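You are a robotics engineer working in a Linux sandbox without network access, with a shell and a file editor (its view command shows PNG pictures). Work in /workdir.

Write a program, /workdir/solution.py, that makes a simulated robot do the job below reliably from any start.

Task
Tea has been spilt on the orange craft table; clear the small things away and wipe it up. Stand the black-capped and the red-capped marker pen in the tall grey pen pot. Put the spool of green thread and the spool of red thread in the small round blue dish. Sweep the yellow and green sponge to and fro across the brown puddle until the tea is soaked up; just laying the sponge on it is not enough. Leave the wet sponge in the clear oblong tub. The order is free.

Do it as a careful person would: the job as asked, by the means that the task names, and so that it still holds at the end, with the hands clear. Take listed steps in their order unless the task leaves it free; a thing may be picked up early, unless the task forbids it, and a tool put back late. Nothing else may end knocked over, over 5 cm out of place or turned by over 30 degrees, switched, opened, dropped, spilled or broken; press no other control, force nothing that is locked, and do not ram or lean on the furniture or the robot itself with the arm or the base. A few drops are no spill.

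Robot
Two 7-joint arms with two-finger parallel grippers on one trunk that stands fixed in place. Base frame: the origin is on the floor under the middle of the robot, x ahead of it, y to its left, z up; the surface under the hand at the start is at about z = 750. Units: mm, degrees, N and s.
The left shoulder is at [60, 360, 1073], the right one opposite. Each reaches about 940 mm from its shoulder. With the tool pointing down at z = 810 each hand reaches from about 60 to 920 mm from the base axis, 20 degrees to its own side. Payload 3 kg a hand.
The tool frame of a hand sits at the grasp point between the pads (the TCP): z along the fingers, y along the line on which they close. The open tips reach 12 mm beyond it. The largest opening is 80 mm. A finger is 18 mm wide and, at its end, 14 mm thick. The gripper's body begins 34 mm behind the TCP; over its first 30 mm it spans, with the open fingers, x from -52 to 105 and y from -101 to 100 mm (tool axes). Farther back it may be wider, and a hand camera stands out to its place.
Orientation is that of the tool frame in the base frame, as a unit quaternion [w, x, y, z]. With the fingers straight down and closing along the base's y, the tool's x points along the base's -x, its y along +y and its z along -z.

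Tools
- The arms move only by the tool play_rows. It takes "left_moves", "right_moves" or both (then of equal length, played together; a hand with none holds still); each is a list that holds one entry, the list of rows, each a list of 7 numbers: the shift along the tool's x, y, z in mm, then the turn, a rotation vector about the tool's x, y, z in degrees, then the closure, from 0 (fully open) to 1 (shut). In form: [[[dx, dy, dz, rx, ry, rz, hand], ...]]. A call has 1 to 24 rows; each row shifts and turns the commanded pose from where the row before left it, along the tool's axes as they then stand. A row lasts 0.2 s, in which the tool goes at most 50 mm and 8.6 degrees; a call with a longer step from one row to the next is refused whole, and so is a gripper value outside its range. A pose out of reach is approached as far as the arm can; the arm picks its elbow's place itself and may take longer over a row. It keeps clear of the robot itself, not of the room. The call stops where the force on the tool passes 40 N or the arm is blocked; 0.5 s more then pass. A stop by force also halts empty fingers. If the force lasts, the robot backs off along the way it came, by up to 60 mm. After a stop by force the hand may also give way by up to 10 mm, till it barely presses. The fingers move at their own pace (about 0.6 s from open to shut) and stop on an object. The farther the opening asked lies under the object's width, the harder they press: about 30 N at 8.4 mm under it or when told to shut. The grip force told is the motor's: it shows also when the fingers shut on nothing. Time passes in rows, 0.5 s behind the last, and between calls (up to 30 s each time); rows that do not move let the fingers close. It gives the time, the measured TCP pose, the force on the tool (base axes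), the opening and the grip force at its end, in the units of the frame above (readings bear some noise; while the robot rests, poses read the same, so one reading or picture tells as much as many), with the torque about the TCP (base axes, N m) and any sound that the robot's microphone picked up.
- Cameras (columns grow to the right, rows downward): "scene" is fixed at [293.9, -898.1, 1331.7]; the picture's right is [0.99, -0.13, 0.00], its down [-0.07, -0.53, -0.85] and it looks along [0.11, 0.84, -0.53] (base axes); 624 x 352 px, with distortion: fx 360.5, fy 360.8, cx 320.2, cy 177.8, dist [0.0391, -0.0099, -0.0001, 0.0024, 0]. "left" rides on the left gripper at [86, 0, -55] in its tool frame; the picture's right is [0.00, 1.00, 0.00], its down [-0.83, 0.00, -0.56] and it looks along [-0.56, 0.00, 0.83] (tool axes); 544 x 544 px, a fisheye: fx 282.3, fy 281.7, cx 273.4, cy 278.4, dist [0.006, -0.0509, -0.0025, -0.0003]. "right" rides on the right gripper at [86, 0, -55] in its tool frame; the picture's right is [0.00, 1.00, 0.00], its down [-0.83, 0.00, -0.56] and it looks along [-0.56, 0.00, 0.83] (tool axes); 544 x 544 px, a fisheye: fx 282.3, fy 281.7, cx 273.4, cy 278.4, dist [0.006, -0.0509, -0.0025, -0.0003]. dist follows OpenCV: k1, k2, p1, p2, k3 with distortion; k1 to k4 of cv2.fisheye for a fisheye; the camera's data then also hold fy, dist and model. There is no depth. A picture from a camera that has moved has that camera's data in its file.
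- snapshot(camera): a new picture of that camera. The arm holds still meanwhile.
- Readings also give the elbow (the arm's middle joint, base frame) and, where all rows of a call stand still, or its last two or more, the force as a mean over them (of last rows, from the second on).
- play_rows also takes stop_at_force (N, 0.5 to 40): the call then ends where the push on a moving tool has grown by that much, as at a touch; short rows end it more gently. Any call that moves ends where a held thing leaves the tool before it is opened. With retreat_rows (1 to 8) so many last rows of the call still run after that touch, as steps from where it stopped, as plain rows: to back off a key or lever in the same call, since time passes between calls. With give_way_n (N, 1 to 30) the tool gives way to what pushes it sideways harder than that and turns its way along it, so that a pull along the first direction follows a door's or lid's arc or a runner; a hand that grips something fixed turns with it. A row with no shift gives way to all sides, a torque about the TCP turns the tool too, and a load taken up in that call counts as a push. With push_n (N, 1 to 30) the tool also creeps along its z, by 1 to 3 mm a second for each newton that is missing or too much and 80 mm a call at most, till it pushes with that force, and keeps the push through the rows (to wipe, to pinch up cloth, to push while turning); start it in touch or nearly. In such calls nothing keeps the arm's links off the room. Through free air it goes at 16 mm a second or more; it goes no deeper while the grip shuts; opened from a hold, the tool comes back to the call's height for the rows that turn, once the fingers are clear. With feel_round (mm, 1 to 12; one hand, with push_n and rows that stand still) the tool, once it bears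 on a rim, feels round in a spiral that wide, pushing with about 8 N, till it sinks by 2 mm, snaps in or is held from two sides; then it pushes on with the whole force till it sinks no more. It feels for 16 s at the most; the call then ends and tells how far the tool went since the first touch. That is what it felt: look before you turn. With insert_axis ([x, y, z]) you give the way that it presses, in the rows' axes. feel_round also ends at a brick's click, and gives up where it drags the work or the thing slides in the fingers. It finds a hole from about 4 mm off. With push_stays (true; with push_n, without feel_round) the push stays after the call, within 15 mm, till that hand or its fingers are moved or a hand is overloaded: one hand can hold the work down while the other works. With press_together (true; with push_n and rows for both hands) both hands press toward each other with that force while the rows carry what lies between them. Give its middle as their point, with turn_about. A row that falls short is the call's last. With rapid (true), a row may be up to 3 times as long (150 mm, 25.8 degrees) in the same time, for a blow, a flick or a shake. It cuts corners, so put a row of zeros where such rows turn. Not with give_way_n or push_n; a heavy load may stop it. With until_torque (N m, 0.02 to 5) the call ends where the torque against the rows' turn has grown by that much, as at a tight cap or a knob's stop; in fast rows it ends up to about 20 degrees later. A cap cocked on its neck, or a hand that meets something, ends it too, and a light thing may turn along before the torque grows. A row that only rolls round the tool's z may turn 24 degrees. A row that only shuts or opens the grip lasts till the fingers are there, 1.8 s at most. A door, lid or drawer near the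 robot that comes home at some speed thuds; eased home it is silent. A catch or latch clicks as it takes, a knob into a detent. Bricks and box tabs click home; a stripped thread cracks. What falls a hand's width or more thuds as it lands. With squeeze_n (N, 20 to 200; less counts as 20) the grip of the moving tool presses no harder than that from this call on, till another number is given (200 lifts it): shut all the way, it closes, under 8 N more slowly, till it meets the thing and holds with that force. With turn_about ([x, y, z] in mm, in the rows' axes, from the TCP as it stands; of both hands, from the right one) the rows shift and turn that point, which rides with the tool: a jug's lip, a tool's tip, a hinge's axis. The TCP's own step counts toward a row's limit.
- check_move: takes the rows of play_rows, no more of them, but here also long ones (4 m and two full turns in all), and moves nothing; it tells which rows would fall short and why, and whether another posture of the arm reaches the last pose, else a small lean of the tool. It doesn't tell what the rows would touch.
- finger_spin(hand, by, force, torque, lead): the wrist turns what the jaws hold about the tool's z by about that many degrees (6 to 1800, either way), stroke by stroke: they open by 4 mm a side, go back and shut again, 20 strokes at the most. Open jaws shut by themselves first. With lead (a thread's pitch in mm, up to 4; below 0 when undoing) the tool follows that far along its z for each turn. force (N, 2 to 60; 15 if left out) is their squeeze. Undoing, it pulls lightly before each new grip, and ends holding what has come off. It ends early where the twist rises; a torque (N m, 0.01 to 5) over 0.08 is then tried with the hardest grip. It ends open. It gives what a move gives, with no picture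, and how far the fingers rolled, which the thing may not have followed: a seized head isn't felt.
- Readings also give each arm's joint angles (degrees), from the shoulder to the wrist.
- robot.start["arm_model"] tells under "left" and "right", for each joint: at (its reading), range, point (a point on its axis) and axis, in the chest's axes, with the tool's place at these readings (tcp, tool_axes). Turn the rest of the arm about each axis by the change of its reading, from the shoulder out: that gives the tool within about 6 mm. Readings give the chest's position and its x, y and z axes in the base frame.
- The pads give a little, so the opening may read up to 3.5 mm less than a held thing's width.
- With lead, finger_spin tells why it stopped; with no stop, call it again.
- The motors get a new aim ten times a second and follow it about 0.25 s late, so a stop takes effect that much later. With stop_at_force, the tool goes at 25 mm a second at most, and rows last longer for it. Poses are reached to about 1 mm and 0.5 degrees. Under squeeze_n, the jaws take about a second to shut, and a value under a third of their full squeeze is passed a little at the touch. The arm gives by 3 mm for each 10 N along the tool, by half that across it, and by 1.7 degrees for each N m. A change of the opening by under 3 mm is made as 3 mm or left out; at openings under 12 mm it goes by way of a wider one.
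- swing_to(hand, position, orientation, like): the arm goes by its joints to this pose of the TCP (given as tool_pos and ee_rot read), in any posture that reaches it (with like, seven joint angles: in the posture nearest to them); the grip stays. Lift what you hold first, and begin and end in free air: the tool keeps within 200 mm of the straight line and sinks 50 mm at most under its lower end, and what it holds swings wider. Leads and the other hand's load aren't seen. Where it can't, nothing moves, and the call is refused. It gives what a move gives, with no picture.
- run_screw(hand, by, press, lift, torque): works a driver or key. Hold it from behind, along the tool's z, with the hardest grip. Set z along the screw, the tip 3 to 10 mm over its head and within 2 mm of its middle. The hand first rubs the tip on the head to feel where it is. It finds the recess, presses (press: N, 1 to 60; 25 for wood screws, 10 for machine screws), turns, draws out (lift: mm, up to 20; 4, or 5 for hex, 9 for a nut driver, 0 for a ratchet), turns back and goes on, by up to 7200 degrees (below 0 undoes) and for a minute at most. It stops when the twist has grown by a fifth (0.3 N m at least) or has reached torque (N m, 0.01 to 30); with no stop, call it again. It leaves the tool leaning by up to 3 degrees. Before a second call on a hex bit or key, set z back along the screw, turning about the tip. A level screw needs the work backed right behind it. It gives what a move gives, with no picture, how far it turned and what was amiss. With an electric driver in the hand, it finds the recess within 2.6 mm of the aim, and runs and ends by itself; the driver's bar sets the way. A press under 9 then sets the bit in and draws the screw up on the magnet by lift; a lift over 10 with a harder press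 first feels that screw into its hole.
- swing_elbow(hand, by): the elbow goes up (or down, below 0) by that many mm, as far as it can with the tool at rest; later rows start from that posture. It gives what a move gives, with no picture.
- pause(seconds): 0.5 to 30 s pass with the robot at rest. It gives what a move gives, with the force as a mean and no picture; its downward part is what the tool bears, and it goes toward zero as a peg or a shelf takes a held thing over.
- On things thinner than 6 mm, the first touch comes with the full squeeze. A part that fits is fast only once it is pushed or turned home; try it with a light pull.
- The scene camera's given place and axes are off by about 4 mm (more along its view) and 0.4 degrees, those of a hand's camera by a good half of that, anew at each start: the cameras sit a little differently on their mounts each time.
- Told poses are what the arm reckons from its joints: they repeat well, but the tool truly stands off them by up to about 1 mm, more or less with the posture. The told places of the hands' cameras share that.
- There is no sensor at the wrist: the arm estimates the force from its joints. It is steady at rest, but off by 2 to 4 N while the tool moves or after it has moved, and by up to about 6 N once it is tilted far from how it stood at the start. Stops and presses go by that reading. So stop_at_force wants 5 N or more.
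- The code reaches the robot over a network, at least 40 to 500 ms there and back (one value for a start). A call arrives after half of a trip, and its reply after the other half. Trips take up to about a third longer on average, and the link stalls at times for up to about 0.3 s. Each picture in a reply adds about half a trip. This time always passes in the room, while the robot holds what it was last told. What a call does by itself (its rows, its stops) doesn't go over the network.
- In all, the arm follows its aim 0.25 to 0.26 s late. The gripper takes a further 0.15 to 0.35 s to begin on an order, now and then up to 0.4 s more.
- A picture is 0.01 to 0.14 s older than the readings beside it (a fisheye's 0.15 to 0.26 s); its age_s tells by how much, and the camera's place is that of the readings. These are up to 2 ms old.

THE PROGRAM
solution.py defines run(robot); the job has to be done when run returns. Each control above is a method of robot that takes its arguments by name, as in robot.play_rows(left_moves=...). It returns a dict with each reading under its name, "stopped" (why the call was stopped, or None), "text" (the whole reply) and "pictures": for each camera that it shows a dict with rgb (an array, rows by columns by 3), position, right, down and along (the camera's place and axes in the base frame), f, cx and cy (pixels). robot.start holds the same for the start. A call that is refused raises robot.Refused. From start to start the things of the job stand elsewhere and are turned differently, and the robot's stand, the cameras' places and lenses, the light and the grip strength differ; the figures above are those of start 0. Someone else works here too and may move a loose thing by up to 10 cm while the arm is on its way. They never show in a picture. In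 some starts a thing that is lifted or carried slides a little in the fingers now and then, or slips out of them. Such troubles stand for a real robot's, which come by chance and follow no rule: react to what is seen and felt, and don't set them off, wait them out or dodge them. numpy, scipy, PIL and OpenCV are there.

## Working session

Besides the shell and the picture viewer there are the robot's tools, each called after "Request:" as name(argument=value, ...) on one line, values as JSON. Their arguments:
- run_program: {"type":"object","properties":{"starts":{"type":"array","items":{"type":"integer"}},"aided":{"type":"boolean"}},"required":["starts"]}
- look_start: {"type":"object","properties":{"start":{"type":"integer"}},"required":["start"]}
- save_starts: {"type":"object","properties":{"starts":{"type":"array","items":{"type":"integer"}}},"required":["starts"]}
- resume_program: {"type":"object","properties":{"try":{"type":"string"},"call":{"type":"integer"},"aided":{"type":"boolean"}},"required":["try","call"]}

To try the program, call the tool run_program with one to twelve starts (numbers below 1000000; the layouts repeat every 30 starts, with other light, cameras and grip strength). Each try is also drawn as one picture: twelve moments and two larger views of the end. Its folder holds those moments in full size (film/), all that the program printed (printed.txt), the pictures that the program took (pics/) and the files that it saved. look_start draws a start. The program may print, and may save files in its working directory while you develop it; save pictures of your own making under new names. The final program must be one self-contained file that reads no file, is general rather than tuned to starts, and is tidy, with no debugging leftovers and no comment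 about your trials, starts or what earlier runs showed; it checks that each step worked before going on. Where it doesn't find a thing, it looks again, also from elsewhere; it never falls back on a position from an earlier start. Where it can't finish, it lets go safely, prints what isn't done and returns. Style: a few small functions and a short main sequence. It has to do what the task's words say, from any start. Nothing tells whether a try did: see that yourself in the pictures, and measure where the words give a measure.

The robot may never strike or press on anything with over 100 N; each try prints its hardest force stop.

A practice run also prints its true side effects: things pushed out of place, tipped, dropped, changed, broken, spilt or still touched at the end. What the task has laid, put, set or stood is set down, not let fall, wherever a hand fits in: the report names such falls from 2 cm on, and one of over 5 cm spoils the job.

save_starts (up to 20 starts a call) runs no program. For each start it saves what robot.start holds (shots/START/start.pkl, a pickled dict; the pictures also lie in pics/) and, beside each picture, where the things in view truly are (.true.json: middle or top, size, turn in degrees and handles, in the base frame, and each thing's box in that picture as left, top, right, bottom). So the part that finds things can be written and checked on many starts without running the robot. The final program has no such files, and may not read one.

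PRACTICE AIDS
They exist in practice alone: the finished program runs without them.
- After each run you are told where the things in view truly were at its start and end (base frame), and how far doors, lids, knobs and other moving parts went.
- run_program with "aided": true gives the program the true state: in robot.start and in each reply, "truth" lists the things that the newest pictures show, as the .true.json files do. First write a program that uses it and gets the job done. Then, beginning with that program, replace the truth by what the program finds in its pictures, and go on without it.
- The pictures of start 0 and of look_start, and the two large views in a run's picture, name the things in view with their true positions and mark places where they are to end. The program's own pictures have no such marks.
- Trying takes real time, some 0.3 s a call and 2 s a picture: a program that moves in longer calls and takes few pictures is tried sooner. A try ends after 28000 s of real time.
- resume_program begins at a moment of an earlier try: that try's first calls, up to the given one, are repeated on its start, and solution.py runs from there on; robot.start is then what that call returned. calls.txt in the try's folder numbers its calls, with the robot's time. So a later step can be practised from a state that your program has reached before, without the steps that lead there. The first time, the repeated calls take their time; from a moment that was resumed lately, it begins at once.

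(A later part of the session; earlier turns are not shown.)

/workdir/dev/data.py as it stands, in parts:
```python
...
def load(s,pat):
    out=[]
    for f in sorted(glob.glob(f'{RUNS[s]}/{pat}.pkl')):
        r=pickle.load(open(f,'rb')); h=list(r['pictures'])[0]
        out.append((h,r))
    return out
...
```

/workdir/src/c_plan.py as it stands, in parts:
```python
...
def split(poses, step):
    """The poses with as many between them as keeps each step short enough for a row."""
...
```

View /workdir/view/tea.png

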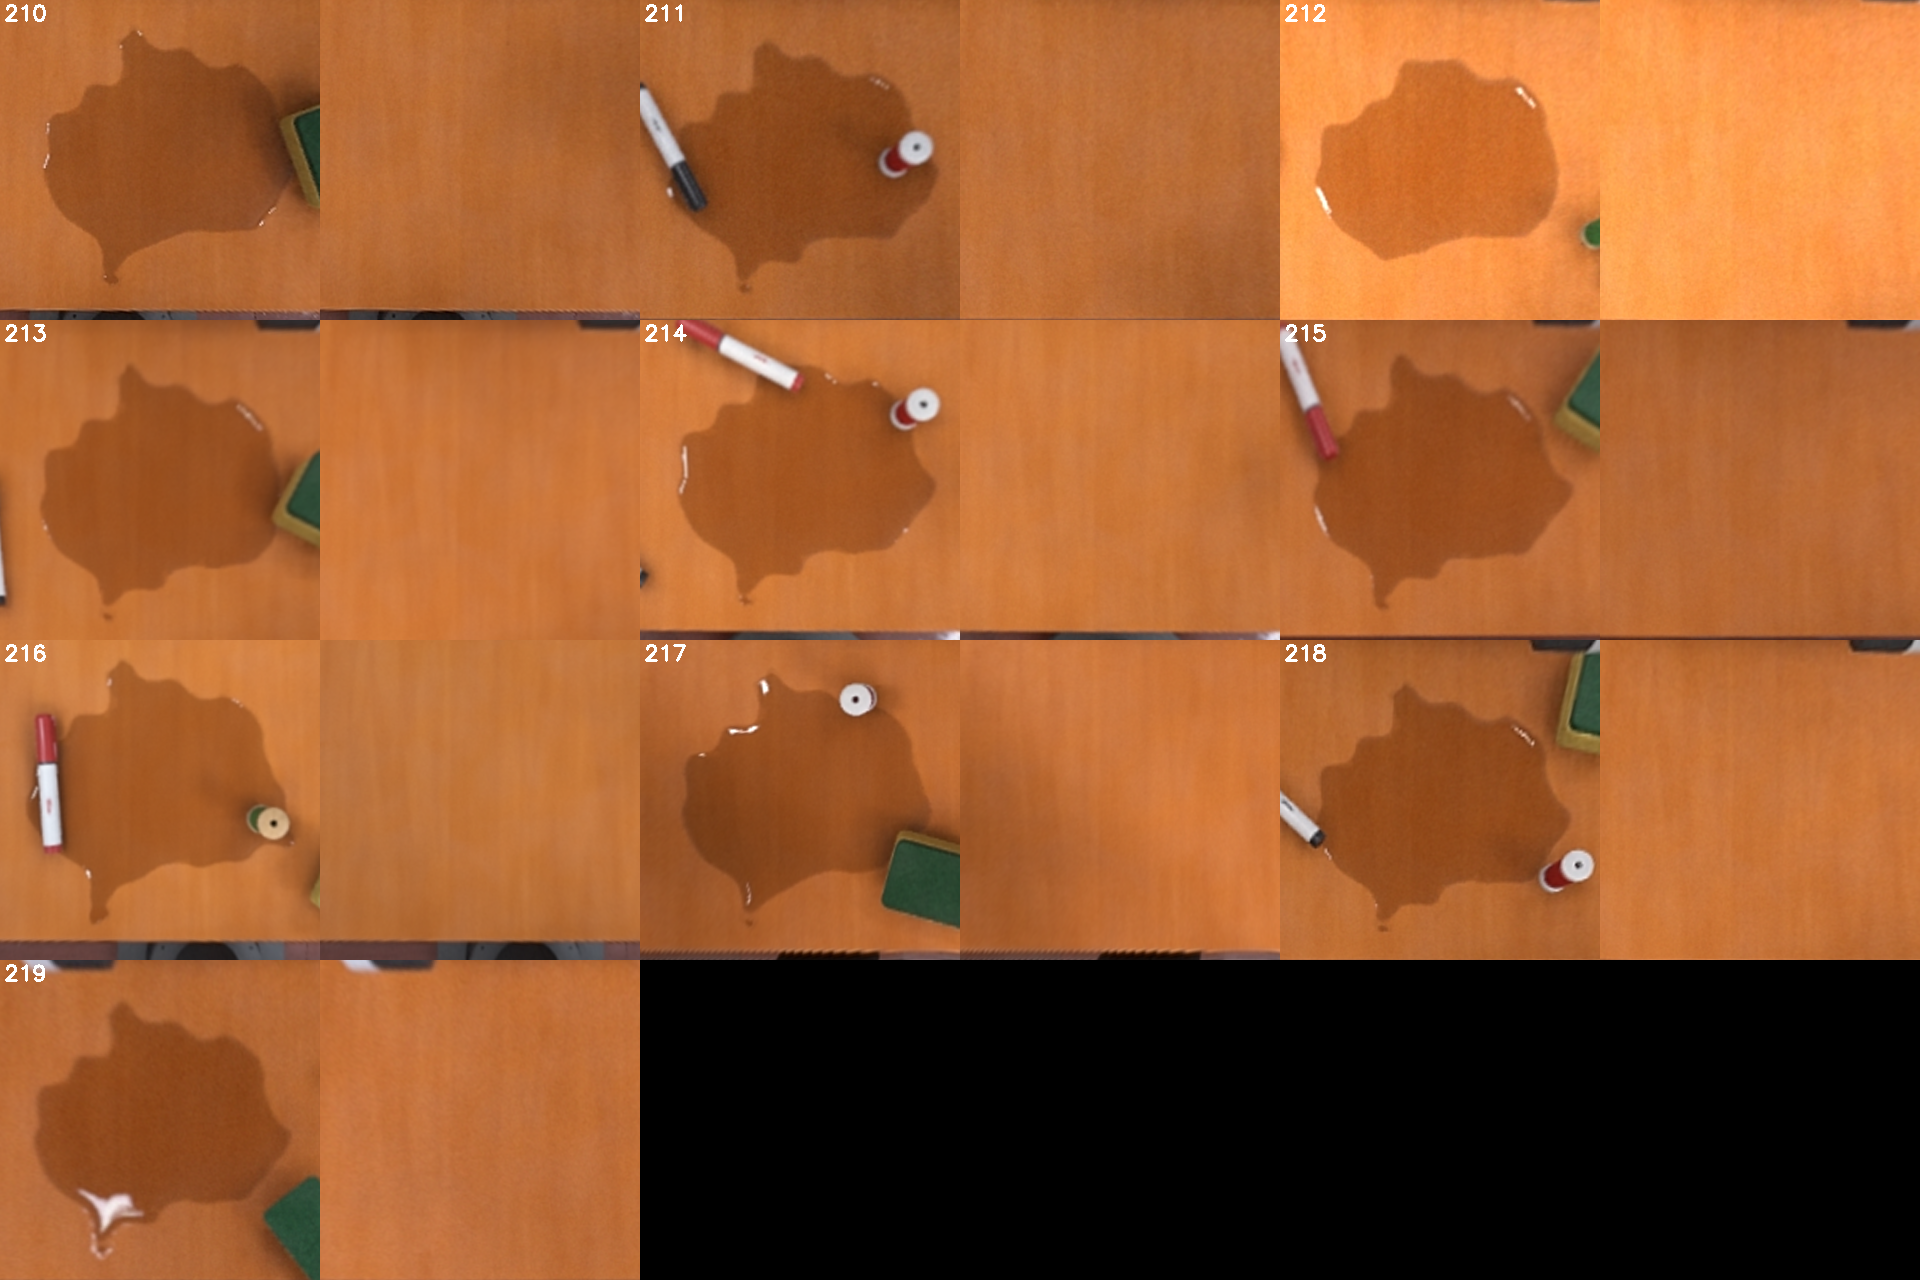

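Request:
run_program(starts=[220,221,222,223,224,225,226,227,228,229])

```text
start 220: the program ran to its end; ended at 346 s after 158 calls; force stops 0; side effects: none; picture: runs/022_start220/film.png
truly, at the start (base frame, mm): marker pen middle [753.0, 502.0, 759.0], turned -120.0 degrees; pen pot middle [622.0, 655.0, 799.0], turned 18.0 degrees; marker pen middle [595.0, 259.0, 759.0], turned 8.0 degrees; thread spool middle [662.0, -52.0, 771.0], turned 79.0 degrees; dish for yarn ends middle [604.0, -510.0, 773.0], turned 167.0 degrees; thread spool middle [640.0, -115.0, 771.0], turned 45.0 degrees; sponge middle [742.0, -70.0, 766.0]; plastic tub middle [610.0, -359.0, 780.0], turned 6.0 degrees
truly, at the end (base frame, mm): marker pen middle [616.0, 643.0, 819.0], turned -113.0 degrees; pen pot middle [622.0, 655.0, 799.0], turned 18.0 degrees; marker pen middle [598.0, 653.0, 821.0], turned -105.0 degrees; thread spool middle [621.0, -506.0, 779.0], turned 77.0 degrees; dish for yarn ends middle [604.0, -510.0, 773.0], turned 167.0 degrees; thread spool middle [587.0, -514.0, 779.0], turned 42.0 degrees; sponge middle [602.0, -359.0, 770.0]; plastic tub middle [610.0, -359.0, 780.0], turned 6.0 degrees
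done

start 221: the program ran to its end; ended at 460 s after 203 calls; force stops 0; side effects: none; picture: runs/022_start221/film.png
truly, at the start (base frame, mm): marker pen middle [567.0, 151.0, 759.0], turned 120.0 degrees; pen pot middle [552.0, 665.0, 799.0], turned 1.0 degrees; marker pen middle [643.0, 303.0, 759.0], turned 118.0 degrees; thread spool middle [816.0, -282.0, 771.0], turned -26.0 degrees; dish for yarn ends middle [668.0, -366.0, 773.0], turned 86.0 degrees; thread spool middle [570.0, -34.0, 771.0], turned 19.0 degrees; sponge middle [563.0, -141.0, 766.0]; plastic tub middle [702.0, -517.0, 780.0], turned 178.0 degrees
truly, at the end (base frame, mm): marker pen middle [541.0, 658.0, 818.0], turned -137.0 degrees; pen pot middle [552.0, 665.0, 799.0], turned 1.0 degrees; marker pen middle [573.0, 659.0, 821.0], turned -131.0 degrees; thread spool middle [689.0, -367.0, 779.0], turned -25.0 degrees; dish for yarn ends middle [668.0, -366.0, 773.0], turned 86.0 degrees; thread spool middle [648.0, -370.0, 779.0], turned 17.0 degrees; sponge middle [692.0, -516.0, 770.0]; plastic tub middle [702.0, -517.0, 780.0], turned 178.0 degrees
trying again: the black pen is not between the fingers
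done

start 222: the program ran to its end; ended at 441 s after 189 calls; force stops 0; side effects: none; picture: runs/022_start222/film.png
truly, at the start (base frame, mm): marker pen middle [761.0, 255.0, 759.0], turned 122.0 degrees; pen pot middle [613.0, 463.0, 799.0], turned 160.0 degrees; marker pen middle [684.0, 123.0, 759.0], turned 91.0 degrees; thread spool middle [838.0, -81.0, 771.0], turned -94.0 degrees; dish for yarn ends middle [718.0, -558.0, 773.0], turned -142.0 degrees; thread spool middle [635.0, -30.0, 771.0], turned -103.0 degrees; sponge middle [788.0, -205.0, 766.0]; plastic tub middle [805.0, -366.0, 780.0], turned -116.0 degrees
truly, at the end (base frame, mm): marker pen middle [602.0, 455.0, 819.0], turned -142.0 degrees; pen pot middle [613.0, 463.0, 799.0], turned 160.0 degrees; marker pen middle [605.0, 488.0, 822.0], turned -99.0 degrees; thread spool middle [727.0, -544.0, 779.0], turned -48.0 degrees; dish for yarn ends middle [718.0, -558.0, 773.0], turned -142.0 degrees; thread spool middle [703.0, -567.0, 779.0], turned -42.0 degrees; sponge middle [809.0, -357.0, 770.0]; plastic tub middle [805.0, -366.0, 780.0], turned -116.0 degrees
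done

start 223: the program ran to its end; ended at 539 s after 252 calls; force stops 0; side effects: none; picture: runs/022_start223/film.png
truly, at the start (base frame, mm): marker pen middle [710.0, 205.0, 759.0], turned 1.0 degrees; pen pot middle [643.0, 642.0, 799.0], turned -98.0 degrees; marker pen middle [826.0, 404.0, 759.0], turned -135.0 degrees; thread spool middle [722.0, -312.0, 771.0], turned 100.0 degrees; dish for yarn ends middle [676.0, -468.0, 773.0], turned 93.0 degrees; thread spool middle [801.0, 73.0, 771.0], turned 89.0 degrees; sponge middle [757.0, -231.0, 766.0]; plastic tub middle [630.0, -300.0, 780.0], turned 90.0 degrees
truly, at the end (base frame, mm): marker pen middle [653.0, 633.0, 819.0], turned -41.0 degrees; pen pot middle [643.0, 642.0, 799.0], turned -98.0 degrees; marker pen middle [656.0, 662.0, 821.0], turned -57.0 degrees; thread spool middle [693.0, -463.0, 779.0], turned 96.0 degrees; dish for yarn ends middle [676.0, -468.0, 773.0], turned 93.0 degrees; thread spool middle [662.0, -477.0, 779.0], turned -61.0 degrees; sponge middle [630.0, -308.0, 770.0]; plastic tub middle [630.0, -300.0, 780.0], turned 90.0 degrees
trying again: the fingers missed the green spool
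done

start 224: the program ran to its end; ended at 493 s after 216 calls; force stops 0; side effects: none; picture: runs/022_start224/film.png
truly, at the start (base frame, mm): marker pen middle [539.0, 251.0, 759.0], turned -78.0 degrees; pen pot middle [691.0, 662.0, 799.0], turned 157.0 degrees; marker pen middle [730.0, 121.0, 759.0], turned -64.0 degrees; thread spool middle [682.0, -174.0, 771.0], turned 179.0 degrees; dish for yarn ends middle [694.0, -327.0, 773.0], turned -75.0 degrees; thread spool middle [598.0, -148.0, 771.0], turned 179.0 degrees; sponge middle [751.0, -74.0, 766.0]; plastic tub middle [542.0, -315.0, 780.0], turned 6.0 degrees
truly, at the end (base frame, mm): marker pen middle [691.0, 650.0, 818.0], turned -76.0 degrees; pen pot middle [691.0, 662.0, 799.0], turned 157.0 degrees; marker pen middle [709.0, 677.0, 821.0], turned -71.0 degrees; thread spool middle [704.0, -312.0, 779.0], turned -178.0 degrees; dish for yarn ends middle [694.0, -327.0, 773.0], turned -75.0 degrees; thread spool middle [685.0, -341.0, 779.0], turned 179.0 degrees; sponge middle [534.0, -315.0, 770.0]; plastic tub middle [542.0, -315.0, 780.0], turned 6.0 degrees
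trying again: the green spool is not between the fingers
done

start 225: the program ran to its end; ended at 453 s after 201 calls; force stops 0; side effects: none; picture: runs/022_start225/film.png
truly, at the start (base frame, mm): marker pen middle [799.0, 93.0, 759.0], turned -64.0 degrees; pen pot middle [559.0, 448.0, 799.0], turned -58.0 degrees; marker pen middle [839.0, 316.0, 759.0], turned 2.0 degrees; thread spool middle [807.0, -362.0, 771.0], turned 30.0 degrees; dish for yarn ends middle [600.0, -411.0, 773.0], turned -51.0 degrees; thread spool middle [771.0, -115.0, 771.0], turned -111.0 degrees; sponge middle [618.0, -136.0, 766.0]; plastic tub middle [655.0, -641.0, 780.0], turned 158.0 degrees
truly, at the end (base frame, mm): marker pen middle [558.0, 435.0, 818.0], turned -88.0 degrees; pen pot middle [559.0, 448.0, 799.0], turned -58.0 degrees; marker pen middle [534.0, 452.0, 821.0], turned -71.0 degrees; thread spool middle [617.0, -411.0, 779.0], turned 29.0 degrees; dish for yarn ends middle [600.0, -411.0, 773.0], turned -51.0 degrees; thread spool middle [583.0, -412.0, 779.0], turned -111.0 degrees; sponge middle [645.0, -638.0, 770.0]; plastic tub middle [655.0, -641.0, 780.0], turned 158.0 degrees
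done

start 226: the program ran to its end; ended at 415 s after 185 calls; force stops 0; side effects: none; picture: runs/022_start226/film.png
truly, at the start (base frame, mm): marker pen middle [624.0, 54.0, 759.0], turned -71.0 degrees; pen pot middle [602.0, 622.0, 799.0], turned -96.0 degrees; marker pen middle [811.0, 224.0, 759.0], turned 76.0 degrees; thread spool middle [606.0, -293.0, 771.0], turned 179.0 degrees; dish for yarn ends middle [689.0, -389.0, 773.0], turned 127.0 degrees; thread spool middle [697.0, -183.0, 771.0], turned 173.0 degrees; sponge middle [840.0, -132.0, 766.0]; plastic tub middle [663.0, -578.0, 780.0], turned -85.0 degrees
truly, at the end (base frame, mm): marker pen middle [606.0, 610.0, 819.0], turned -68.0 degrees; pen pot middle [602.0, 622.0, 799.0], turned -96.0 degrees; marker pen middle [578.0, 610.0, 822.0], turned 9.0 degrees; thread spool middle [673.0, -389.0, 779.0], turned 180.0 degrees; dish for yarn ends middle [689.0, -389.0, 773.0], turned 127.0 degrees; thread spool middle [705.0, -389.0, 779.0], turned 172.0 degrees; sponge middle [663.0, -570.0, 770.0]; plastic tub middle [663.0, -578.0, 780.0], turned -85.0 degrees
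trying again: the red pen is not between the fingers
done

start 227: the program ran to its end; ended at 435 s after 193 calls; force stops 0; side effects: none; picture: runs/022_start227/film.png
truly, at the start (base frame, mm): marker pen middle [864.0, 406.0, 759.0], turned 6.0 degrees; pen pot middle [774.0, 582.0, 799.0], turned 20.0 degrees; marker pen middle [864.0, 506.0, 759.0], turned -90.0 degrees; thread spool middle [609.0, -175.0, 771.0], turned 11.0 degrees; dish for yarn ends middle [803.0, -501.0, 773.0], turned -129.0 degrees; thread spool middle [699.0, -167.0, 771.0], turned -97.0 degrees; sponge middle [744.0, -89.0, 766.0]; plastic tub middle [653.0, -286.0, 780.0], turned -24.0 degrees
truly, at the end (base frame, mm): marker pen middle [778.0, 568.0, 819.0], turned -73.0 degrees; pen pot middle [774.0, 582.0, 799.0], turned 20.0 degrees; marker pen middle [751.0, 577.0, 821.0], turned -98.0 degrees; thread spool middle [790.0, -486.0, 779.0], turned 12.0 degrees; dish for yarn ends middle [803.0, -501.0, 773.0], turned -129.0 degrees; thread spool middle [813.0, -511.0, 779.0], turned -96.0 degrees; sponge middle [646.0, -283.0, 770.0]; plastic tub middle [653.0, -286.0, 780.0], turned -24.0 degrees
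truly, parts that move: dial turns from 0 (shut) to 355 (open) degrees: 0 at the start, 0 to 0 on the way, 0 at the end
trying again: the black pen is not between the fingers
done

start 228: the program ran to its end; ended at 369 s after 176 calls; force stops 0; side effects: none; picture: runs/022_start228/film.png
truly, at the start (base frame, mm): marker pen middle [727.0, 134.0, 759.0], turned 79.0 degrees; pen pot middle [541.0, 465.0, 799.0], turned 146.0 degrees; marker pen middle [640.0, 358.0, 759.0], turned -108.0 degrees; thread spool middle [725.0, -170.0, 771.0], turned -141.0 degrees; dish for yarn ends middle [713.0, -293.0, 773.0], turned -137.0 degrees; thread spool middle [562.0, -109.0, 771.0], turned 30.0 degrees; sponge middle [575.0, -199.0, 766.0]; plastic tub middle [557.0, -400.0, 780.0], turned -109.0 degrees
truly, at the end (base frame, mm): marker pen middle [528.0, 460.0, 819.0], turned -153.0 degrees; pen pot middle [541.0, 465.0, 799.0], turned 147.0 degrees; marker pen middle [533.0, 490.0, 822.0], turned -118.0 degrees; thread spool middle [730.0, -294.0, 779.0], turned -139.0 degrees; dish for yarn ends middle [713.0, -293.0, 773.0], turned -136.0 degrees; thread spool middle [700.0, -281.0, 779.0], turned 35.0 degrees; sponge middle [554.0, -408.0, 770.0]; plastic tub middle [557.0, -400.0, 780.0], turned -109.0 degrees
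done

start 229: the program ran to its end; ended at 360 s after 175 calls; force stops 0; side effects: none; picture: runs/022_start229/film.png
truly, at the start (base frame, mm): marker pen middle [647.0, 129.0, 759.0], turned 8.0 degrees; pen pot middle [568.0, 402.0, 799.0], turned -80.0 degrees; marker pen middle [762.0, 286.0, 759.0], turned -140.0 degrees; thread spool middle [715.0, -431.0, 771.0], turned -171.0 degrees; dish for yarn ends middle [714.0, -533.0, 773.0], turned 85.0 degrees; thread spool middle [751.0, -29.0, 771.0], turned -60.0 degrees; sponge middle [649.0, -118.0, 766.0]; plastic tub middle [544.0, -379.0, 780.0], turned 59.0 degrees
truly, at the end (base frame, mm): marker pen middle [576.0, 392.0, 819.0], turned -47.0 degrees; pen pot middle [568.0, 402.0, 799.0], turned -80.0 degrees; marker pen middle [586.0, 419.0, 821.0], turned -72.0 degrees; thread spool middle [732.0, -533.0, 779.0], turned -170.0 degrees; dish for yarn ends middle [714.0, -533.0, 773.0], turned 85.0 degrees; thread spool middle [698.0, -532.0, 779.0], turned -60.0 degrees; sponge middle [540.0, -386.0, 770.0]; plastic tub middle [544.0, -379.0, 780.0], turned 59.0 degrees
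truly, parts that move: dial turns from 0 (shut) to 355 (open) degrees: 0 at the start, 0 to 0 on the way, 0 at the end
done
```

Request:
run_program(starts=[230,231,232,233,234,235,236,237,238,239])

```text
start 230: the program ran to its end; ended at 459 s after 208 calls; force stops 0; side effects: none; picture: runs/023_start230/film.png
truly, at the start (base frame, mm): marker pen middle [570.0, 319.0, 759.0], turned -91.0 degrees; pen pot middle [642.0, 531.0, 799.0], turned 9.0 degrees; marker pen middle [777.0, 260.0, 759.0], turned 63.0 degrees; thread spool middle [592.0, -201.0, 771.0], turned -124.0 degrees; dish for yarn ends middle [793.0, -351.0, 773.0], turned -87.0 degrees; thread spool middle [705.0, -357.0, 771.0], turned -162.0 degrees; sponge middle [612.0, -110.0, 766.0]; plastic tub middle [628.0, -556.0, 780.0], turned 76.0 degrees
truly, at the end (base frame, mm): marker pen middle [644.0, 517.0, 819.0], turned -84.0 degrees; pen pot middle [642.0, 531.0, 799.0], turned 9.0 degrees; marker pen middle [625.0, 521.0, 821.0], turned -44.0 degrees; thread spool middle [778.0, -351.0, 779.0], turned -117.0 degrees; dish for yarn ends middle [793.0, -351.0, 773.0], turned -87.0 degrees; thread spool middle [810.0, -356.0, 779.0], turned 2.0 degrees; sponge middle [630.0, -548.0, 770.0]; plastic tub middle [628.0, -556.0, 780.0], turned 76.0 degrees
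trying again: the green spool is not between the fingers
done

start 231: the program ran to its end; ended at 511 s after 215 calls; force stops 0; side effects: none; picture: runs/023_start231/film.png
truly, at the start (base frame, mm): marker pen middle [557.0, 183.0, 759.0], turned -82.0 degrees; pen pot middle [692.0, 243.0, 799.0], turned 107.0 degrees; marker pen middle [736.0, 481.0, 759.0], turned 2.0 degrees; thread spool middle [815.0, -293.0, 771.0], turned -98.0 degrees; dish for yarn ends middle [557.0, -399.0, 773.0], turned -101.0 degrees; thread spool middle [717.0, -174.0, 771.0], turned -35.0 degrees; sponge middle [710.0, -389.0, 766.0]; plastic tub middle [625.0, -612.0, 780.0], turned 97.0 degrees
truly, at the end (base frame, mm): marker pen middle [687.0, 230.0, 818.0], turned -99.0 degrees; pen pot middle [692.0, 243.0, 799.0], turned 107.0 degrees; marker pen middle [668.0, 247.0, 821.0], turned -71.0 degrees; thread spool middle [574.0, -400.0, 779.0], turned -99.0 degrees; dish for yarn ends middle [557.0, -399.0, 773.0], turned -101.0 degrees; thread spool middle [540.0, -399.0, 779.0], turned -36.0 degrees; sponge middle [624.0, -604.0, 770.0]; plastic tub middle [625.0, -612.0, 780.0], turned 96.0 degrees
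trying again: the green spool is not between the fingers
done

start 232: the program ran to its end; ended at 357 s after 182 calls; force stops 0; side effects: none; picture: runs/023_start232/film.png
truly, at the start (base frame, mm): marker pen middle [671.0, 195.0, 759.0], turned 26.0 degrees; pen pot middle [718.0, 538.0, 799.0], turned -159.0 degrees; marker pen middle [781.0, 354.0, 759.0], turned 151.0 degrees; thread spool middle [629.0, -235.0, 771.0], turned -34.0 degrees; dish for yarn ends middle [594.0, -340.0, 773.0], turned 81.0 degrees; thread spool middle [723.0, -240.0, 771.0], turned 53.0 degrees; sponge middle [662.0, -97.0, 766.0]; plastic tub middle [609.0, -553.0, 780.0], turned 44.0 degrees
truly, at the end (base frame, mm): marker pen middle [728.0, 529.0, 819.0], turned -41.0 degrees; pen pot middle [718.0, 538.0, 799.0], turned -159.0 degrees; marker pen middle [729.0, 561.0, 821.0], turned -57.0 degrees; thread spool middle [577.0, -340.0, 779.0], turned -34.0 degrees; dish for yarn ends middle [594.0, -340.0, 773.0], turned 81.0 degrees; thread spool middle [611.0, -340.0, 779.0], turned 47.0 degrees; sponge middle [603.0, -558.0, 770.0]; plastic tub middle [609.0, -553.0, 780.0], turned 44.0 degrees
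done

start 233: the program ran to its end; ended at 373 s after 171 calls; force stops 0; side effects: none; picture: runs/023_start233/film.png
truly, at the start (base frame, mm): marker pen middle [436.0, 188.0, 759.0], turned -87.0 degrees; pen pot middle [456.0, 464.0, 799.0], turned -78.0 degrees; marker pen middle [784.0, 304.0, 759.0], turned -14.0 degrees; thread spool middle [508.0, -189.0, 771.0], turned 48.0 degrees; dish for yarn ends middle [671.0, -280.0, 773.0], turned 12.0 degrees; thread spool middle [555.0, -349.0, 771.0], turned -136.0 degrees; sponge middle [662.0, -168.0, 766.0]; plastic tub middle [488.0, -546.0, 780.0], turned -164.0 degrees
truly, at the end (base frame, mm): marker pen middle [455.0, 451.0, 819.0], turned -88.0 degrees; pen pot middle [456.0, 464.0, 799.0], turned -78.0 degrees; marker pen middle [432.0, 469.0, 821.0], turned -109.0 degrees; thread spool middle [653.0, -278.0, 779.0], turned 42.0 degrees; dish for yarn ends middle [671.0, -280.0, 773.0], turned 12.0 degrees; thread spool middle [690.0, -279.0, 779.0], turned -139.0 degrees; sponge middle [481.0, -548.0, 770.0]; plastic tub middle [488.0, -546.0, 780.0], turned -164.0 degrees; yarn skein middle [764.0, 600.0, 790.0], turned 90.0 degrees
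done

start 234: the program ran to its end; ended at 357 s after 177 calls; force stops 0; side effects: none; picture: runs/023_start234/film.png
truly, at the start (base frame, mm): marker pen middle [460.0, 199.0, 759.0], turned 79.0 degrees; pen pot middle [459.0, 488.0, 799.0], turned -21.0 degrees; marker pen middle [550.0, 340.0, 759.0], turned 73.0 degrees; thread spool middle [496.0, -37.0, 771.0], turned 20.0 degrees; dish for yarn ends middle [565.0, -287.0, 773.0], turned -95.0 degrees; thread spool middle [534.0, -92.0, 771.0], turned -128.0 degrees; sponge middle [458.0, -294.0, 766.0]; plastic tub middle [495.0, -525.0, 780.0], turned -52.0 degrees
truly, at the end (base frame, mm): marker pen middle [467.0, 477.0, 819.0], turned -55.0 degrees; pen pot middle [459.0, 488.0, 799.0], turned -21.0 degrees; marker pen middle [433.0, 481.0, 822.0], turned 4.0 degrees; thread spool middle [549.0, -287.0, 779.0], turned 19.0 degrees; dish for yarn ends middle [565.0, -287.0, 773.0], turned -95.0 degrees; thread spool middle [583.0, -288.0, 779.0], turned -128.0 degrees; sponge middle [490.0, -518.0, 770.0]; plastic tub middle [495.0, -525.0, 780.0], turned -52.0 degrees; yarn skein middle [695.0, -555.0, 798.0], turned 90.0 degrees; red yarn middle [695.0, 511.0, 753.0]; yarn skein middle [664.0, 700.0, 790.0], turned 90.0 degrees
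truly, parts that move: phone holder's jaw slides from 0 (shut) to 20 (open) mm: -0 at the start, -0 to -0 on the way, -0 at the end
done

start 235: the program ran to its end; ended at 389 s after 195 calls; force stops 0; side effects: none; picture: runs/023_start235/film.png
truly, at the start (base frame, mm): marker pen middle [581.0, 432.0, 759.0], turned -62.0 degrees; pen pot middle [619.0, 703.0, 799.0], turned 46.0 degrees; marker pen middle [691.0, 327.0, 759.0], turned -165.0 degrees; thread spool middle [767.0, -188.0, 771.0], turned 66.0 degrees; dish for yarn ends middle [722.0, -394.0, 773.0], turned 71.0 degrees; thread spool middle [565.0, 30.0, 771.0], turned 12.0 degrees; sponge middle [571.0, -83.0, 766.0]; plastic tub middle [556.0, -323.0, 780.0], turned 86.0 degrees
truly, at the end (base frame, mm): marker pen middle [623.0, 690.0, 819.0], turned -64.0 degrees; pen pot middle [619.0, 703.0, 799.0], turned 46.0 degrees; marker pen middle [634.0, 717.0, 821.0], turned -69.0 degrees; thread spool middle [740.0, -394.0, 779.0], turned 63.0 degrees; dish for yarn ends middle [722.0, -394.0, 773.0], turned 71.0 degrees; thread spool middle [705.0, -394.0, 779.0], turned 9.0 degrees; sponge middle [555.0, -331.0, 770.0]; plastic tub middle [556.0, -323.0, 780.0], turned 86.0 degrees
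done

start 236: the program ran to its end; ended at 790 s after 297 calls; force stops 0; side effects: none; picture: runs/023_start236/film.png
truly, at the start (base frame, mm): marker pen middle [564.0, 236.0, 759.0], turned -142.0 degrees; pen pot middle [736.0, 601.0, 799.0], turned -90.0 degrees; marker pen middle [566.0, 401.0, 759.0], turned 73.0 degrees; thread spool middle [598.0, -229.0, 771.0], turned 178.0 degrees; dish for yarn ends middle [781.0, -174.0, 773.0], turned -172.0 degrees; thread spool middle [774.0, 16.0, 771.0], turned 124.0 degrees; sponge middle [579.0, -67.0, 766.0]; plastic tub middle [677.0, -446.0, 780.0], turned 44.0 degrees
truly, at the end (base frame, mm): marker pen middle [735.0, 588.0, 818.0], turned -91.0 degrees; pen pot middle [736.0, 601.0, 799.0], turned -90.0 degrees; marker pen middle [710.0, 600.0, 821.0], turned -55.0 degrees; thread spool middle [764.0, -174.0, 779.0], turned -180.0 degrees; dish for yarn ends middle [781.0, -174.0, 773.0], turned -172.0 degrees; thread spool middle [801.0, -186.0, 779.0], turned 122.0 degrees; sponge middle [664.0, -459.0, 788.0]; plastic tub middle [677.0, -446.0, 780.0], turned 44.0 degrees
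not done: the sponge is not seen in the tub

start 237: the program ran to its end; ended at 365 s after 184 calls; force stops 0; side effects: none; picture: runs/023_start237/film.png
truly, at the start (base frame, mm): marker pen middle [545.0, 481.0, 759.0], turned -94.0 degrees; pen pot middle [671.0, 710.0, 799.0], turned 41.0 degrees; marker pen middle [771.0, 276.0, 759.0], turned 122.0 degrees; thread spool middle [758.0, -104.0, 771.0], turned 88.0 degrees; dish for yarn ends middle [698.0, -462.0, 773.0], turned -167.0 degrees; thread spool middle [855.0, -296.0, 771.0], turned 83.0 degrees; sponge middle [680.0, -112.0, 766.0]; plastic tub middle [602.0, -296.0, 780.0], turned -115.0 degrees
truly, at the end (base frame, mm): marker pen middle [672.0, 697.0, 819.0], turned -82.0 degrees; pen pot middle [671.0, 710.0, 799.0], turned 41.0 degrees; marker pen middle [645.0, 714.0, 821.0], turned -70.0 degrees; thread spool middle [678.0, -461.0, 779.0], turned 87.0 degrees; dish for yarn ends middle [698.0, -462.0, 773.0], turned -167.0 degrees; thread spool middle [714.0, -462.0, 779.0], turned 85.0 degrees; sponge middle [599.0, -304.0, 770.0]; plastic tub middle [602.0, -296.0, 780.0], turned -115.0 degrees
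truly, parts that move: dial turns from 0 (shut) to 355 (open) degrees: 0 at the start, 0 to 0 on the way, 0 at the end
done

start 238: the program ran to its end; ended at 444 s after 200 calls; force stops 0; side effects: none; picture: runs/023_start238/film.png
truly, at the start (base frame, mm): marker pen middle [688.0, 89.0, 759.0], turned 166.0 degrees; pen pot middle [662.0, 611.0, 799.0], turned -168.0 degrees; marker pen middle [629.0, 190.0, 759.0], turned 49.0 degrees; thread spool middle [762.0, -60.0, 771.0], turned -127.0 degrees; dish for yarn ends middle [753.0, -334.0, 773.0], turned -112.0 degrees; thread spool middle [751.0, -430.0, 771.0], turned 8.0 degrees; sponge middle [652.0, -136.0, 766.0]; plastic tub middle [582.0, -624.0, 780.0], turned -179.0 degrees
truly, at the end (base frame, mm): marker pen middle [651.0, 604.0, 818.0], turned -137.0 degrees; pen pot middle [662.0, 611.0, 799.0], turned -168.0 degrees; marker pen middle [649.0, 631.0, 821.0], turned -56.0 degrees; thread spool middle [769.0, -340.0, 779.0], turned -126.0 degrees; dish for yarn ends middle [753.0, -334.0, 773.0], turned -112.0 degrees; thread spool middle [736.0, -334.0, 779.0], turned 8.0 degrees; sponge middle [574.0, -624.0, 770.0]; plastic tub middle [582.0, -624.0, 780.0], turned -179.0 degrees
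done

start 239: the program ran to its end; ended at 429 s after 192 calls; force stops 0; side effects: none; picture: runs/023_start239/film.png
truly, at the start (base frame, mm): marker pen middle [655.0, 262.0, 759.0], turned 31.0 degrees; pen pot middle [672.0, 377.0, 799.0], turned 134.0 degrees; marker pen middle [785.0, 452.0, 759.0], turned 109.0 degrees; thread spool middle [578.0, -267.0, 771.0], turned -128.0 degrees; dish for yarn ends middle [762.0, -261.0, 773.0], turned -132.0 degrees; thread spool middle [559.0, -45.0, 771.0], turned -141.0 degrees; sponge middle [649.0, -117.0, 766.0]; plastic tub middle [687.0, -500.0, 780.0], turned -102.0 degrees
truly, at the end (base frame, mm): marker pen middle [664.0, 367.0, 819.0], turned -119.0 degrees; pen pot middle [672.0, 377.0, 799.0], turned 134.0 degrees; marker pen middle [694.0, 370.0, 821.0], turned -130.0 degrees; thread spool middle [745.0, -260.0, 779.0], turned -128.0 degrees; dish for yarn ends middle [762.0, -261.0, 773.0], turned -132.0 degrees; thread spool middle [779.0, -260.0, 779.0], turned -139.0 degrees; sponge middle [685.0, -508.0, 770.0]; plastic tub middle [687.0, -500.0, 780.0], turned -102.0 degrees
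done
```

View /workdir/runs/023_start236/film.png

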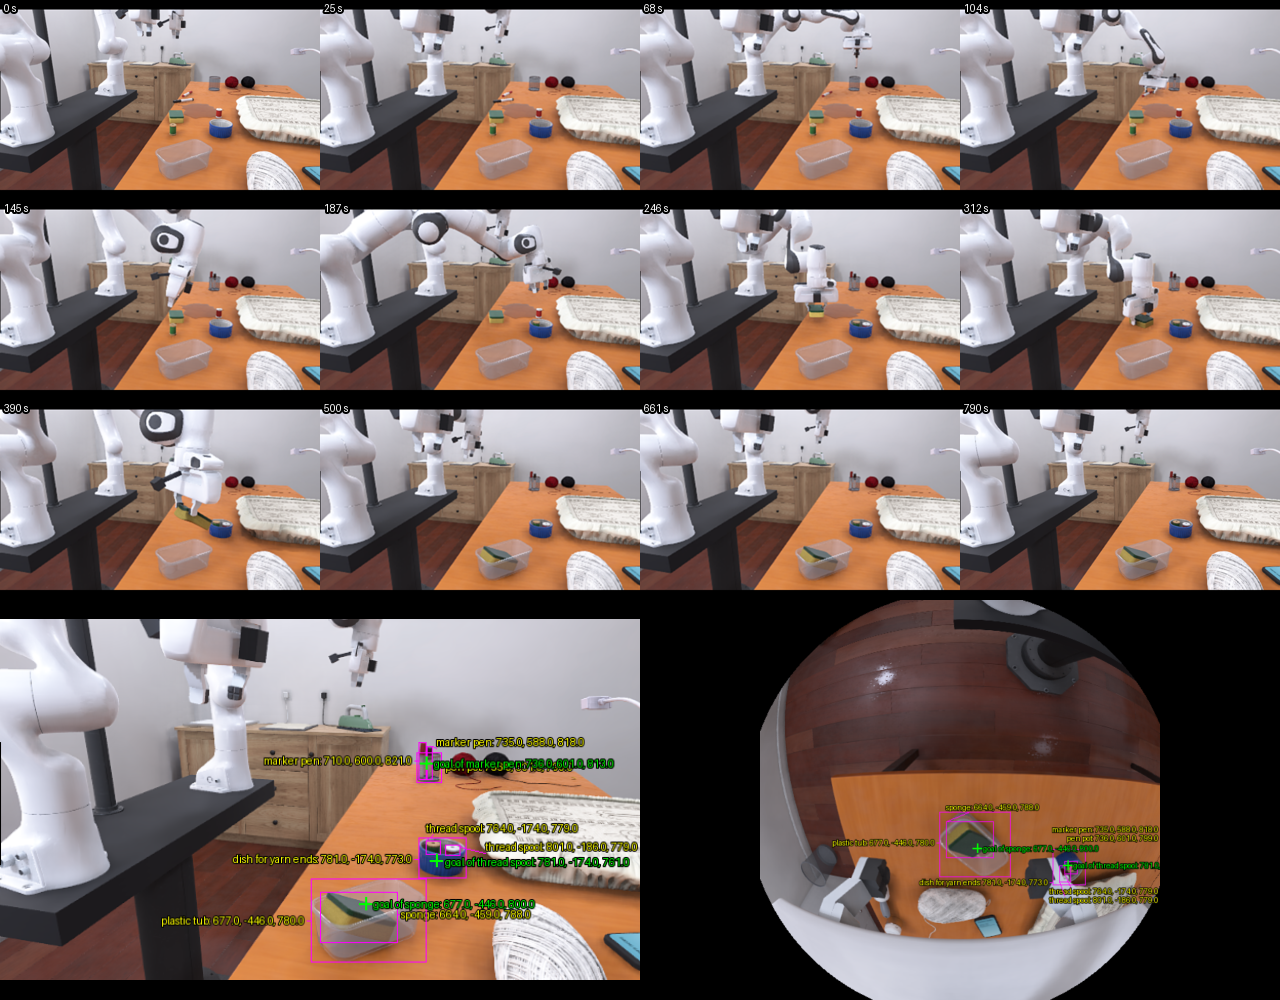

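```bash
cd /workdir; sed -n '150,215p' runs/023_start236/calls.txt | tr '\n' ';'; echo; ls runs/023_start236/pics/*.png | xargs -n1 basename | tr '\n' ' '; python - <<'E'
import json,glob
for f in sorted(glob.glob('/workdir/runs/023_start236/pics/*.json')):
    d=json.load(open(f)); print(f.split('/')[-1][:-5],[round(x) for x in d['position']],[round(x,2) for x in d['along']],end=' | ')
E
```

```text
150 361.0 s play_rows;151 361.4 s snapshot;152 366.8 s play_rows;153 367.2 s check_move;154 372.7 s play_rows;155 373.1 s snapshot;156 375.0 s check_move;157 380.1 s play_rows;158 380.6 s snapshot;159 383.0 s play_rows;160 384.7 s play_rows;161 385.1 s check_move;162 389.8 s play_rows;163 390.2 s snapshot;164 391.1 s check_move;165 393.5 s play_rows;166 399.0 s play_rows;167 401.0 s play_rows;168 401.4 s snapshot;169 403.6 s play_rows;170 406.9 s play_rows;171 407.3 s snapshot;172 411.6 s play_rows;173 411.9 s snapshot;174 416.4 s play_rows;175 416.8 s snapshot;176 423.8 s play_rows;177 424.1 s snapshot;178 429.3 s play_rows;179 433.7 s play_rows;180 434.1 s snapshot;181 437.5 s play_rows;182 437.9 s snapshot;183 441.7 s play_rows;184 442.1 s snapshot;185 446.7 s play_rows;186 447.1 s snapshot;187 450.5 s play_rows;188 450.9 s snapshot;189 454.6 s play_rows;190 455.0 s snapshot;191 473.6 s snapshot;192 477.6 s play_rows;193 477.9 s snapshot;194 482.6 s play_rows;195 483.0 s snapshot;196 490.0 s play_rows;197 490.4 s snapshot;198 495.5 s play_rows;199 500.3 s play_rows;200 500.8 s snapshot;201 503.9 s play_rows;202 504.3 s snapshot;203 508.4 s play_rows;204 508.8 s snapshot;205 511.8 s play_rows;206 512.2 s snapshot;207 514.8 s play_rows;208 519.6 s play_rows;209 520.0 s snapshot;210 523.3 s play_rows;211 523.7 s snapshot;212 527.8 s play_rows;213 528.3 s snapshot;214 531.2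 s play_rows;215 531.7 s snapshot;
000_left.png 000_right.png 000_scene.png 003_left.png 006_left.png 009_left.png 011_right.png 014_right.png 017_right.png 023_left.png 027_left.png 034_left.png 040_left.png 044_left.png 049_left.png 053_left.png 059_left.png 065_left.png 069_left.png 074_right.png 077_right.png 083_right.png 088_right.png 091_right.png 094_right.png 097_right.png 101_right.png 107_right.png 112_right.png 115_right.png 118_right.png 124_left.png 127_left.png 151_left.png 160_left.png 163_left.png 167_left.png 174_left.png 183_left.png 188_right.png 191_right.png 197_right.png 202_right.png 205_right.png 208_right.png 210_right.png 212_right.png 216_left.png 218_left.png 220_left.png 222_right.png 224_right.png 226_right.png 227_right.png 230_right.png 232_right.png 234_right.png 238_left.png 240_left.png 242_left.png 244_left.png 247_right.png 249_right.png 252_right.png 254_right.png 256_right.png 258_right.png 261_right.png 263_right.png 266_left.png 269_left.png 272_left.png 274_right.png 276_right.png 278_right.png 281_left.png 283_left.png 285_left.png 287_right.png 289_right.png 291_right.png 292_right.png 295_right.png 297_right.png 299_right.png 303_left.png 305_left.png 308_left.png 310_left.png 313_right.png 315_right.png 317_right.png 319_right.png 321_right.png 324_right.png 327_right.png 329_right.png 332_left.png 334_left.png 336_left.png 339_right.png 341_right.png 343_right.png 000_left [422, 249, 1185] [0.56, 0.0, -0.83] | 000_right [400, -218, 1193] [0.56, 0.0, -0.83] | 000_scene [757, -1001, 1122] [-0.23, 0.93, -0.28] | 003_left [483, 170, 1168] [0.41, 0.0, -0.91] | 006_left [625, 330, 1148] [0.41, 0.0, -0.91] | 009_left [406, 480, 1170] [0.41, -0.0, -0.91] | 011_right [484, -170, 1169] [0.41, 0.01, -0.91] | 014_right [625, -330, 1148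] [0.41, 0.0, -0.91] | 017_right [405, -480, 1168] [0.41, -0.0, -0.91] | 023_left [550, 226, 962] [0.08, 0.07, -0.99] | 027_left [552, 226, 864] [0.08, 0.06, -0.99] | 034_left [737, 696, 1032] [-0.0, -0.86, -0.51] | 040_left [735, 698, 863] [0.0, -0.94, -0.35] | 044_left [737, 695, 1032] [-0.0, -0.86, -0.51] | 049_left [568, 417, 964] [-0.03, -0.09, -1.0] | 053_left [568, 416, 862] [-0.03, -0.09, -1.0] | 059_left [661, 688, 1031] [0.42, -0.74, -0.51] | 065_left [661, 686, 845] [0.49, -0.85, -0.17] | 069_left [661, 688, 1031] [0.42, -0.74, -0.52] | 074_right [530, -230, 970] [0.33, 0.01, -0.94] | 077_right [530, -230, 870] [0.33, 0.0, -0.95] | 083_right [694, -176, 961] [0.33, 0.01, -0.94] | 088_right [699, -174, 888] [0.3, 0.0, -0.95] | 091_right [694, -176, 962] [0.33, 0.01, -0.94] | 094_right [676, -202, 1002] [0.4, 0.1, -0.91] | 097_right [831, -18, 969] [-0.28, 0.16, -0.95] | 101_right [833, -17, 870] [-0.29, 0.17, -0.94] | 107_right [855, -218, 961] [-0.28, 0.17, -0.94] | 112_right [854, -216, 887] [-0.28, 0.16, -0.95] | 115_right [854, -219, 961] [-0.28, 0.17, -0.95] | 118_right [673, -202, 1001] [0.4, 0.11, -0.91] | 124_left [556, 14, 929] [0.15, -0.54, -0.83] | 127_left [555, 16, 829] [0.15, -0.54, -0.83] | 151_left [553, 86, 856] [0.01, -0.56, -0.83] | 160_left [614, 102, 1054] [0.56, 0.0, -0.83] | 163_left [536, -67, 927] [0.49, -0.28, -0.83] | 167_left [536, -68, 828] [0.49, -0.28, -0.83] | 174_left [696, 135, 855] [0.49, -0.28, -0.83] | 183_left [615, 102, 1055] [0.56, 0.0, -0.83] | 188_right [508, -52, 930] [0.49, -0.28, -0.83] | 191_right [510, -53, 833] [0.49, -0.28, -0.83] | 197_right [620, -503, 1002] [0.35, 0.34, -0.87] | 202_right [664, -460, 930] [-0.16, -0.15, -0.98] | 205_right [619, -503, 1002] [0.35, 0.33, -0.88] | 208_right [569, -432, 1009] [0.41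, -0.05, -0.91] | 210_right [602, -527, 1009] [0.28, 0.3, -0.91] | 212_right [627, -349, 1010] [0.19, -0.36, -0.91] | 216_left [486, 170, 1167] [0.41, 0.01, -0.91] | 218_left [625, 330, 1149] [0.41, 0.0, -0.91] | 220_left [406, 481, 1169] [0.41, 0.0, -0.91] | 222_right [483, -170, 1169] [0.41, 0.01, -0.91] | 224_right [625, -331, 1148] [0.41, 0.0, -0.91] | 226_right [406, -479, 1170] [0.41, -0.01, -0.91] | 227_right [406, -479, 1170] [0.41, -0.01, -0.91] | 230_right [568, -432, 1009] [0.41, -0.05, -0.91] | 232_right [601, -528, 1009] [0.28, 0.31, -0.91] | 234_right [627, -350, 1008] [0.18, -0.37, -0.91] | 238_left [306, 141, 1100] [0.41, -0.0, -0.91] | 240_left [586, 91, 1099] [0.41, 0.01, -0.91] | 242_left [565, 600, 1095] [0.42, -0.0, -0.91] | 244_left [325, 558, 1100] [0.41, 0.01, -0.91] | 247_right [305, -139, 1101] [0.41, 0.0, -0.91] | 249_right [585, -90, 1099] [0.41, 0.0, -0.91] | 252_right [567, -600, 1098] [0.41, 0.0, -0.91] | 254_right [325, -560, 1097] [0.41, 0.0, -0.91] | 256_right [405, -480, 1168] [0.41, -0.0, -0.91] | 258_right [568, -432, 1008] [0.4, -0.05, -0.91] | 261_right [602, -528, 1009] [0.28, 0.3, -0.91] | 263_right [628, -350, 1009] [0.19, -0.36, -0.91] | 266_left [485, 170, 1169] [0.41, 0.0, -0.91] | 269_left [625, 330, 1148] [0.41, 0.0, -0.91] | 272_left [405, 480, 1169] [0.41, 0.0, -0.91] | 274_right [486, -171, 1169] [0.42, 0.0, -0.91] | 276_right [626, -330, 1148] [0.41, 0.0, -0.91] | 278_right [404, -480, 1169] [0.41, 0.01, -0.91] | 281_left [487, 170, 1168] [0.41, 0.01, -0.91] | 283_left [626, 329, 1148] [0.41, 0.0, -0.91] | 285_left [405, 480, 1167] [0.42, -0.0, -0.91] | 287_right [486, -170, 1167] [0.41, 0.0, -0.91] | 289_right [625, -330, 1149] [0.41, 0.0, -0.91] | 291_right [407, -482, 1169] [0.41, 0.0, -0.91] | 292_right [407, -482, 1169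] [0.41, 0.0, -0.91] | 295_right [568, -433, 1009] [0.41, -0.06, -0.91] | 297_right [601, -528, 1009] [0.28, 0.3, -0.91] | 299_right [628, -351, 1010] [0.18, -0.36, -0.91] | 303_left [306, 140, 1099] [0.41, 0.0, -0.91] | 305_left [585, 90, 1098] [0.41, 0.0, -0.91] | 308_left [564, 600, 1098] [0.41, -0.0, -0.91] | 310_left [326, 560, 1098] [0.41, 0.0, -0.91] | 313_right [304, -141, 1099] [0.41, 0.0, -0.91] | 315_right [585, -90, 1098] [0.41, 0.0, -0.91] | 317_right [564, -599, 1099] [0.41, -0.0, -0.91] | 319_right [325, -560, 1099] [0.41, 0.0, -0.91] | 321_right [404, -480, 1169] [0.41, 0.0, -0.91] | 324_right [569, -433, 1008] [0.41, -0.06, -0.91] | 327_right [602, -528, 1009] [0.28, 0.3, -0.91] | 329_right [627, -350, 1008] [0.19, -0.37, -0.91] | 332_left [485, 169, 1168] [0.41, 0.0, -0.91] | 334_left [625, 330, 1148] [0.41, 0.01, -0.91] | 336_left [404, 479, 1168] [0.41, -0.0, -0.91] | 339_right [485, -171, 1170] [0.41, 0.0, -0.91] | 341_right [625, -330, 1147] [0.41, 0.0, -0.91] | 343_right [405, -479, 1169] [0.41, -0.0, -0.91] | 
```

```bash
cd /workdir; cat > dev/pm.py <<'E'
import sys,glob; from PIL import Image,ImageDraw
r=glob.glob('/workdir/runs/*'+sys.argv[1]+'*')[0]; ns=sys.argv[2].split(','); c=int(sys.argv[3]) if len(sys.argv)>3 else 3
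M=Image.new('RGB',(544*c,544*((len(ns)+c-1)//c)))
for i,n in enumerate(ns):
    im=Image.open(glob.glob(f'{r}/pics/{int(n):03d}_*.png')[0]).convert('RGB'); ImageDraw.Draw(im).text((5,5),n,fill='yellow'); M.paste(im,(544*(i%c),544*(i//c)))
M.save('/workdir/view/m.png')
E
python dev/pm.py 023_start236 188,191,197,202,205,210
```

```text
(no output)
```

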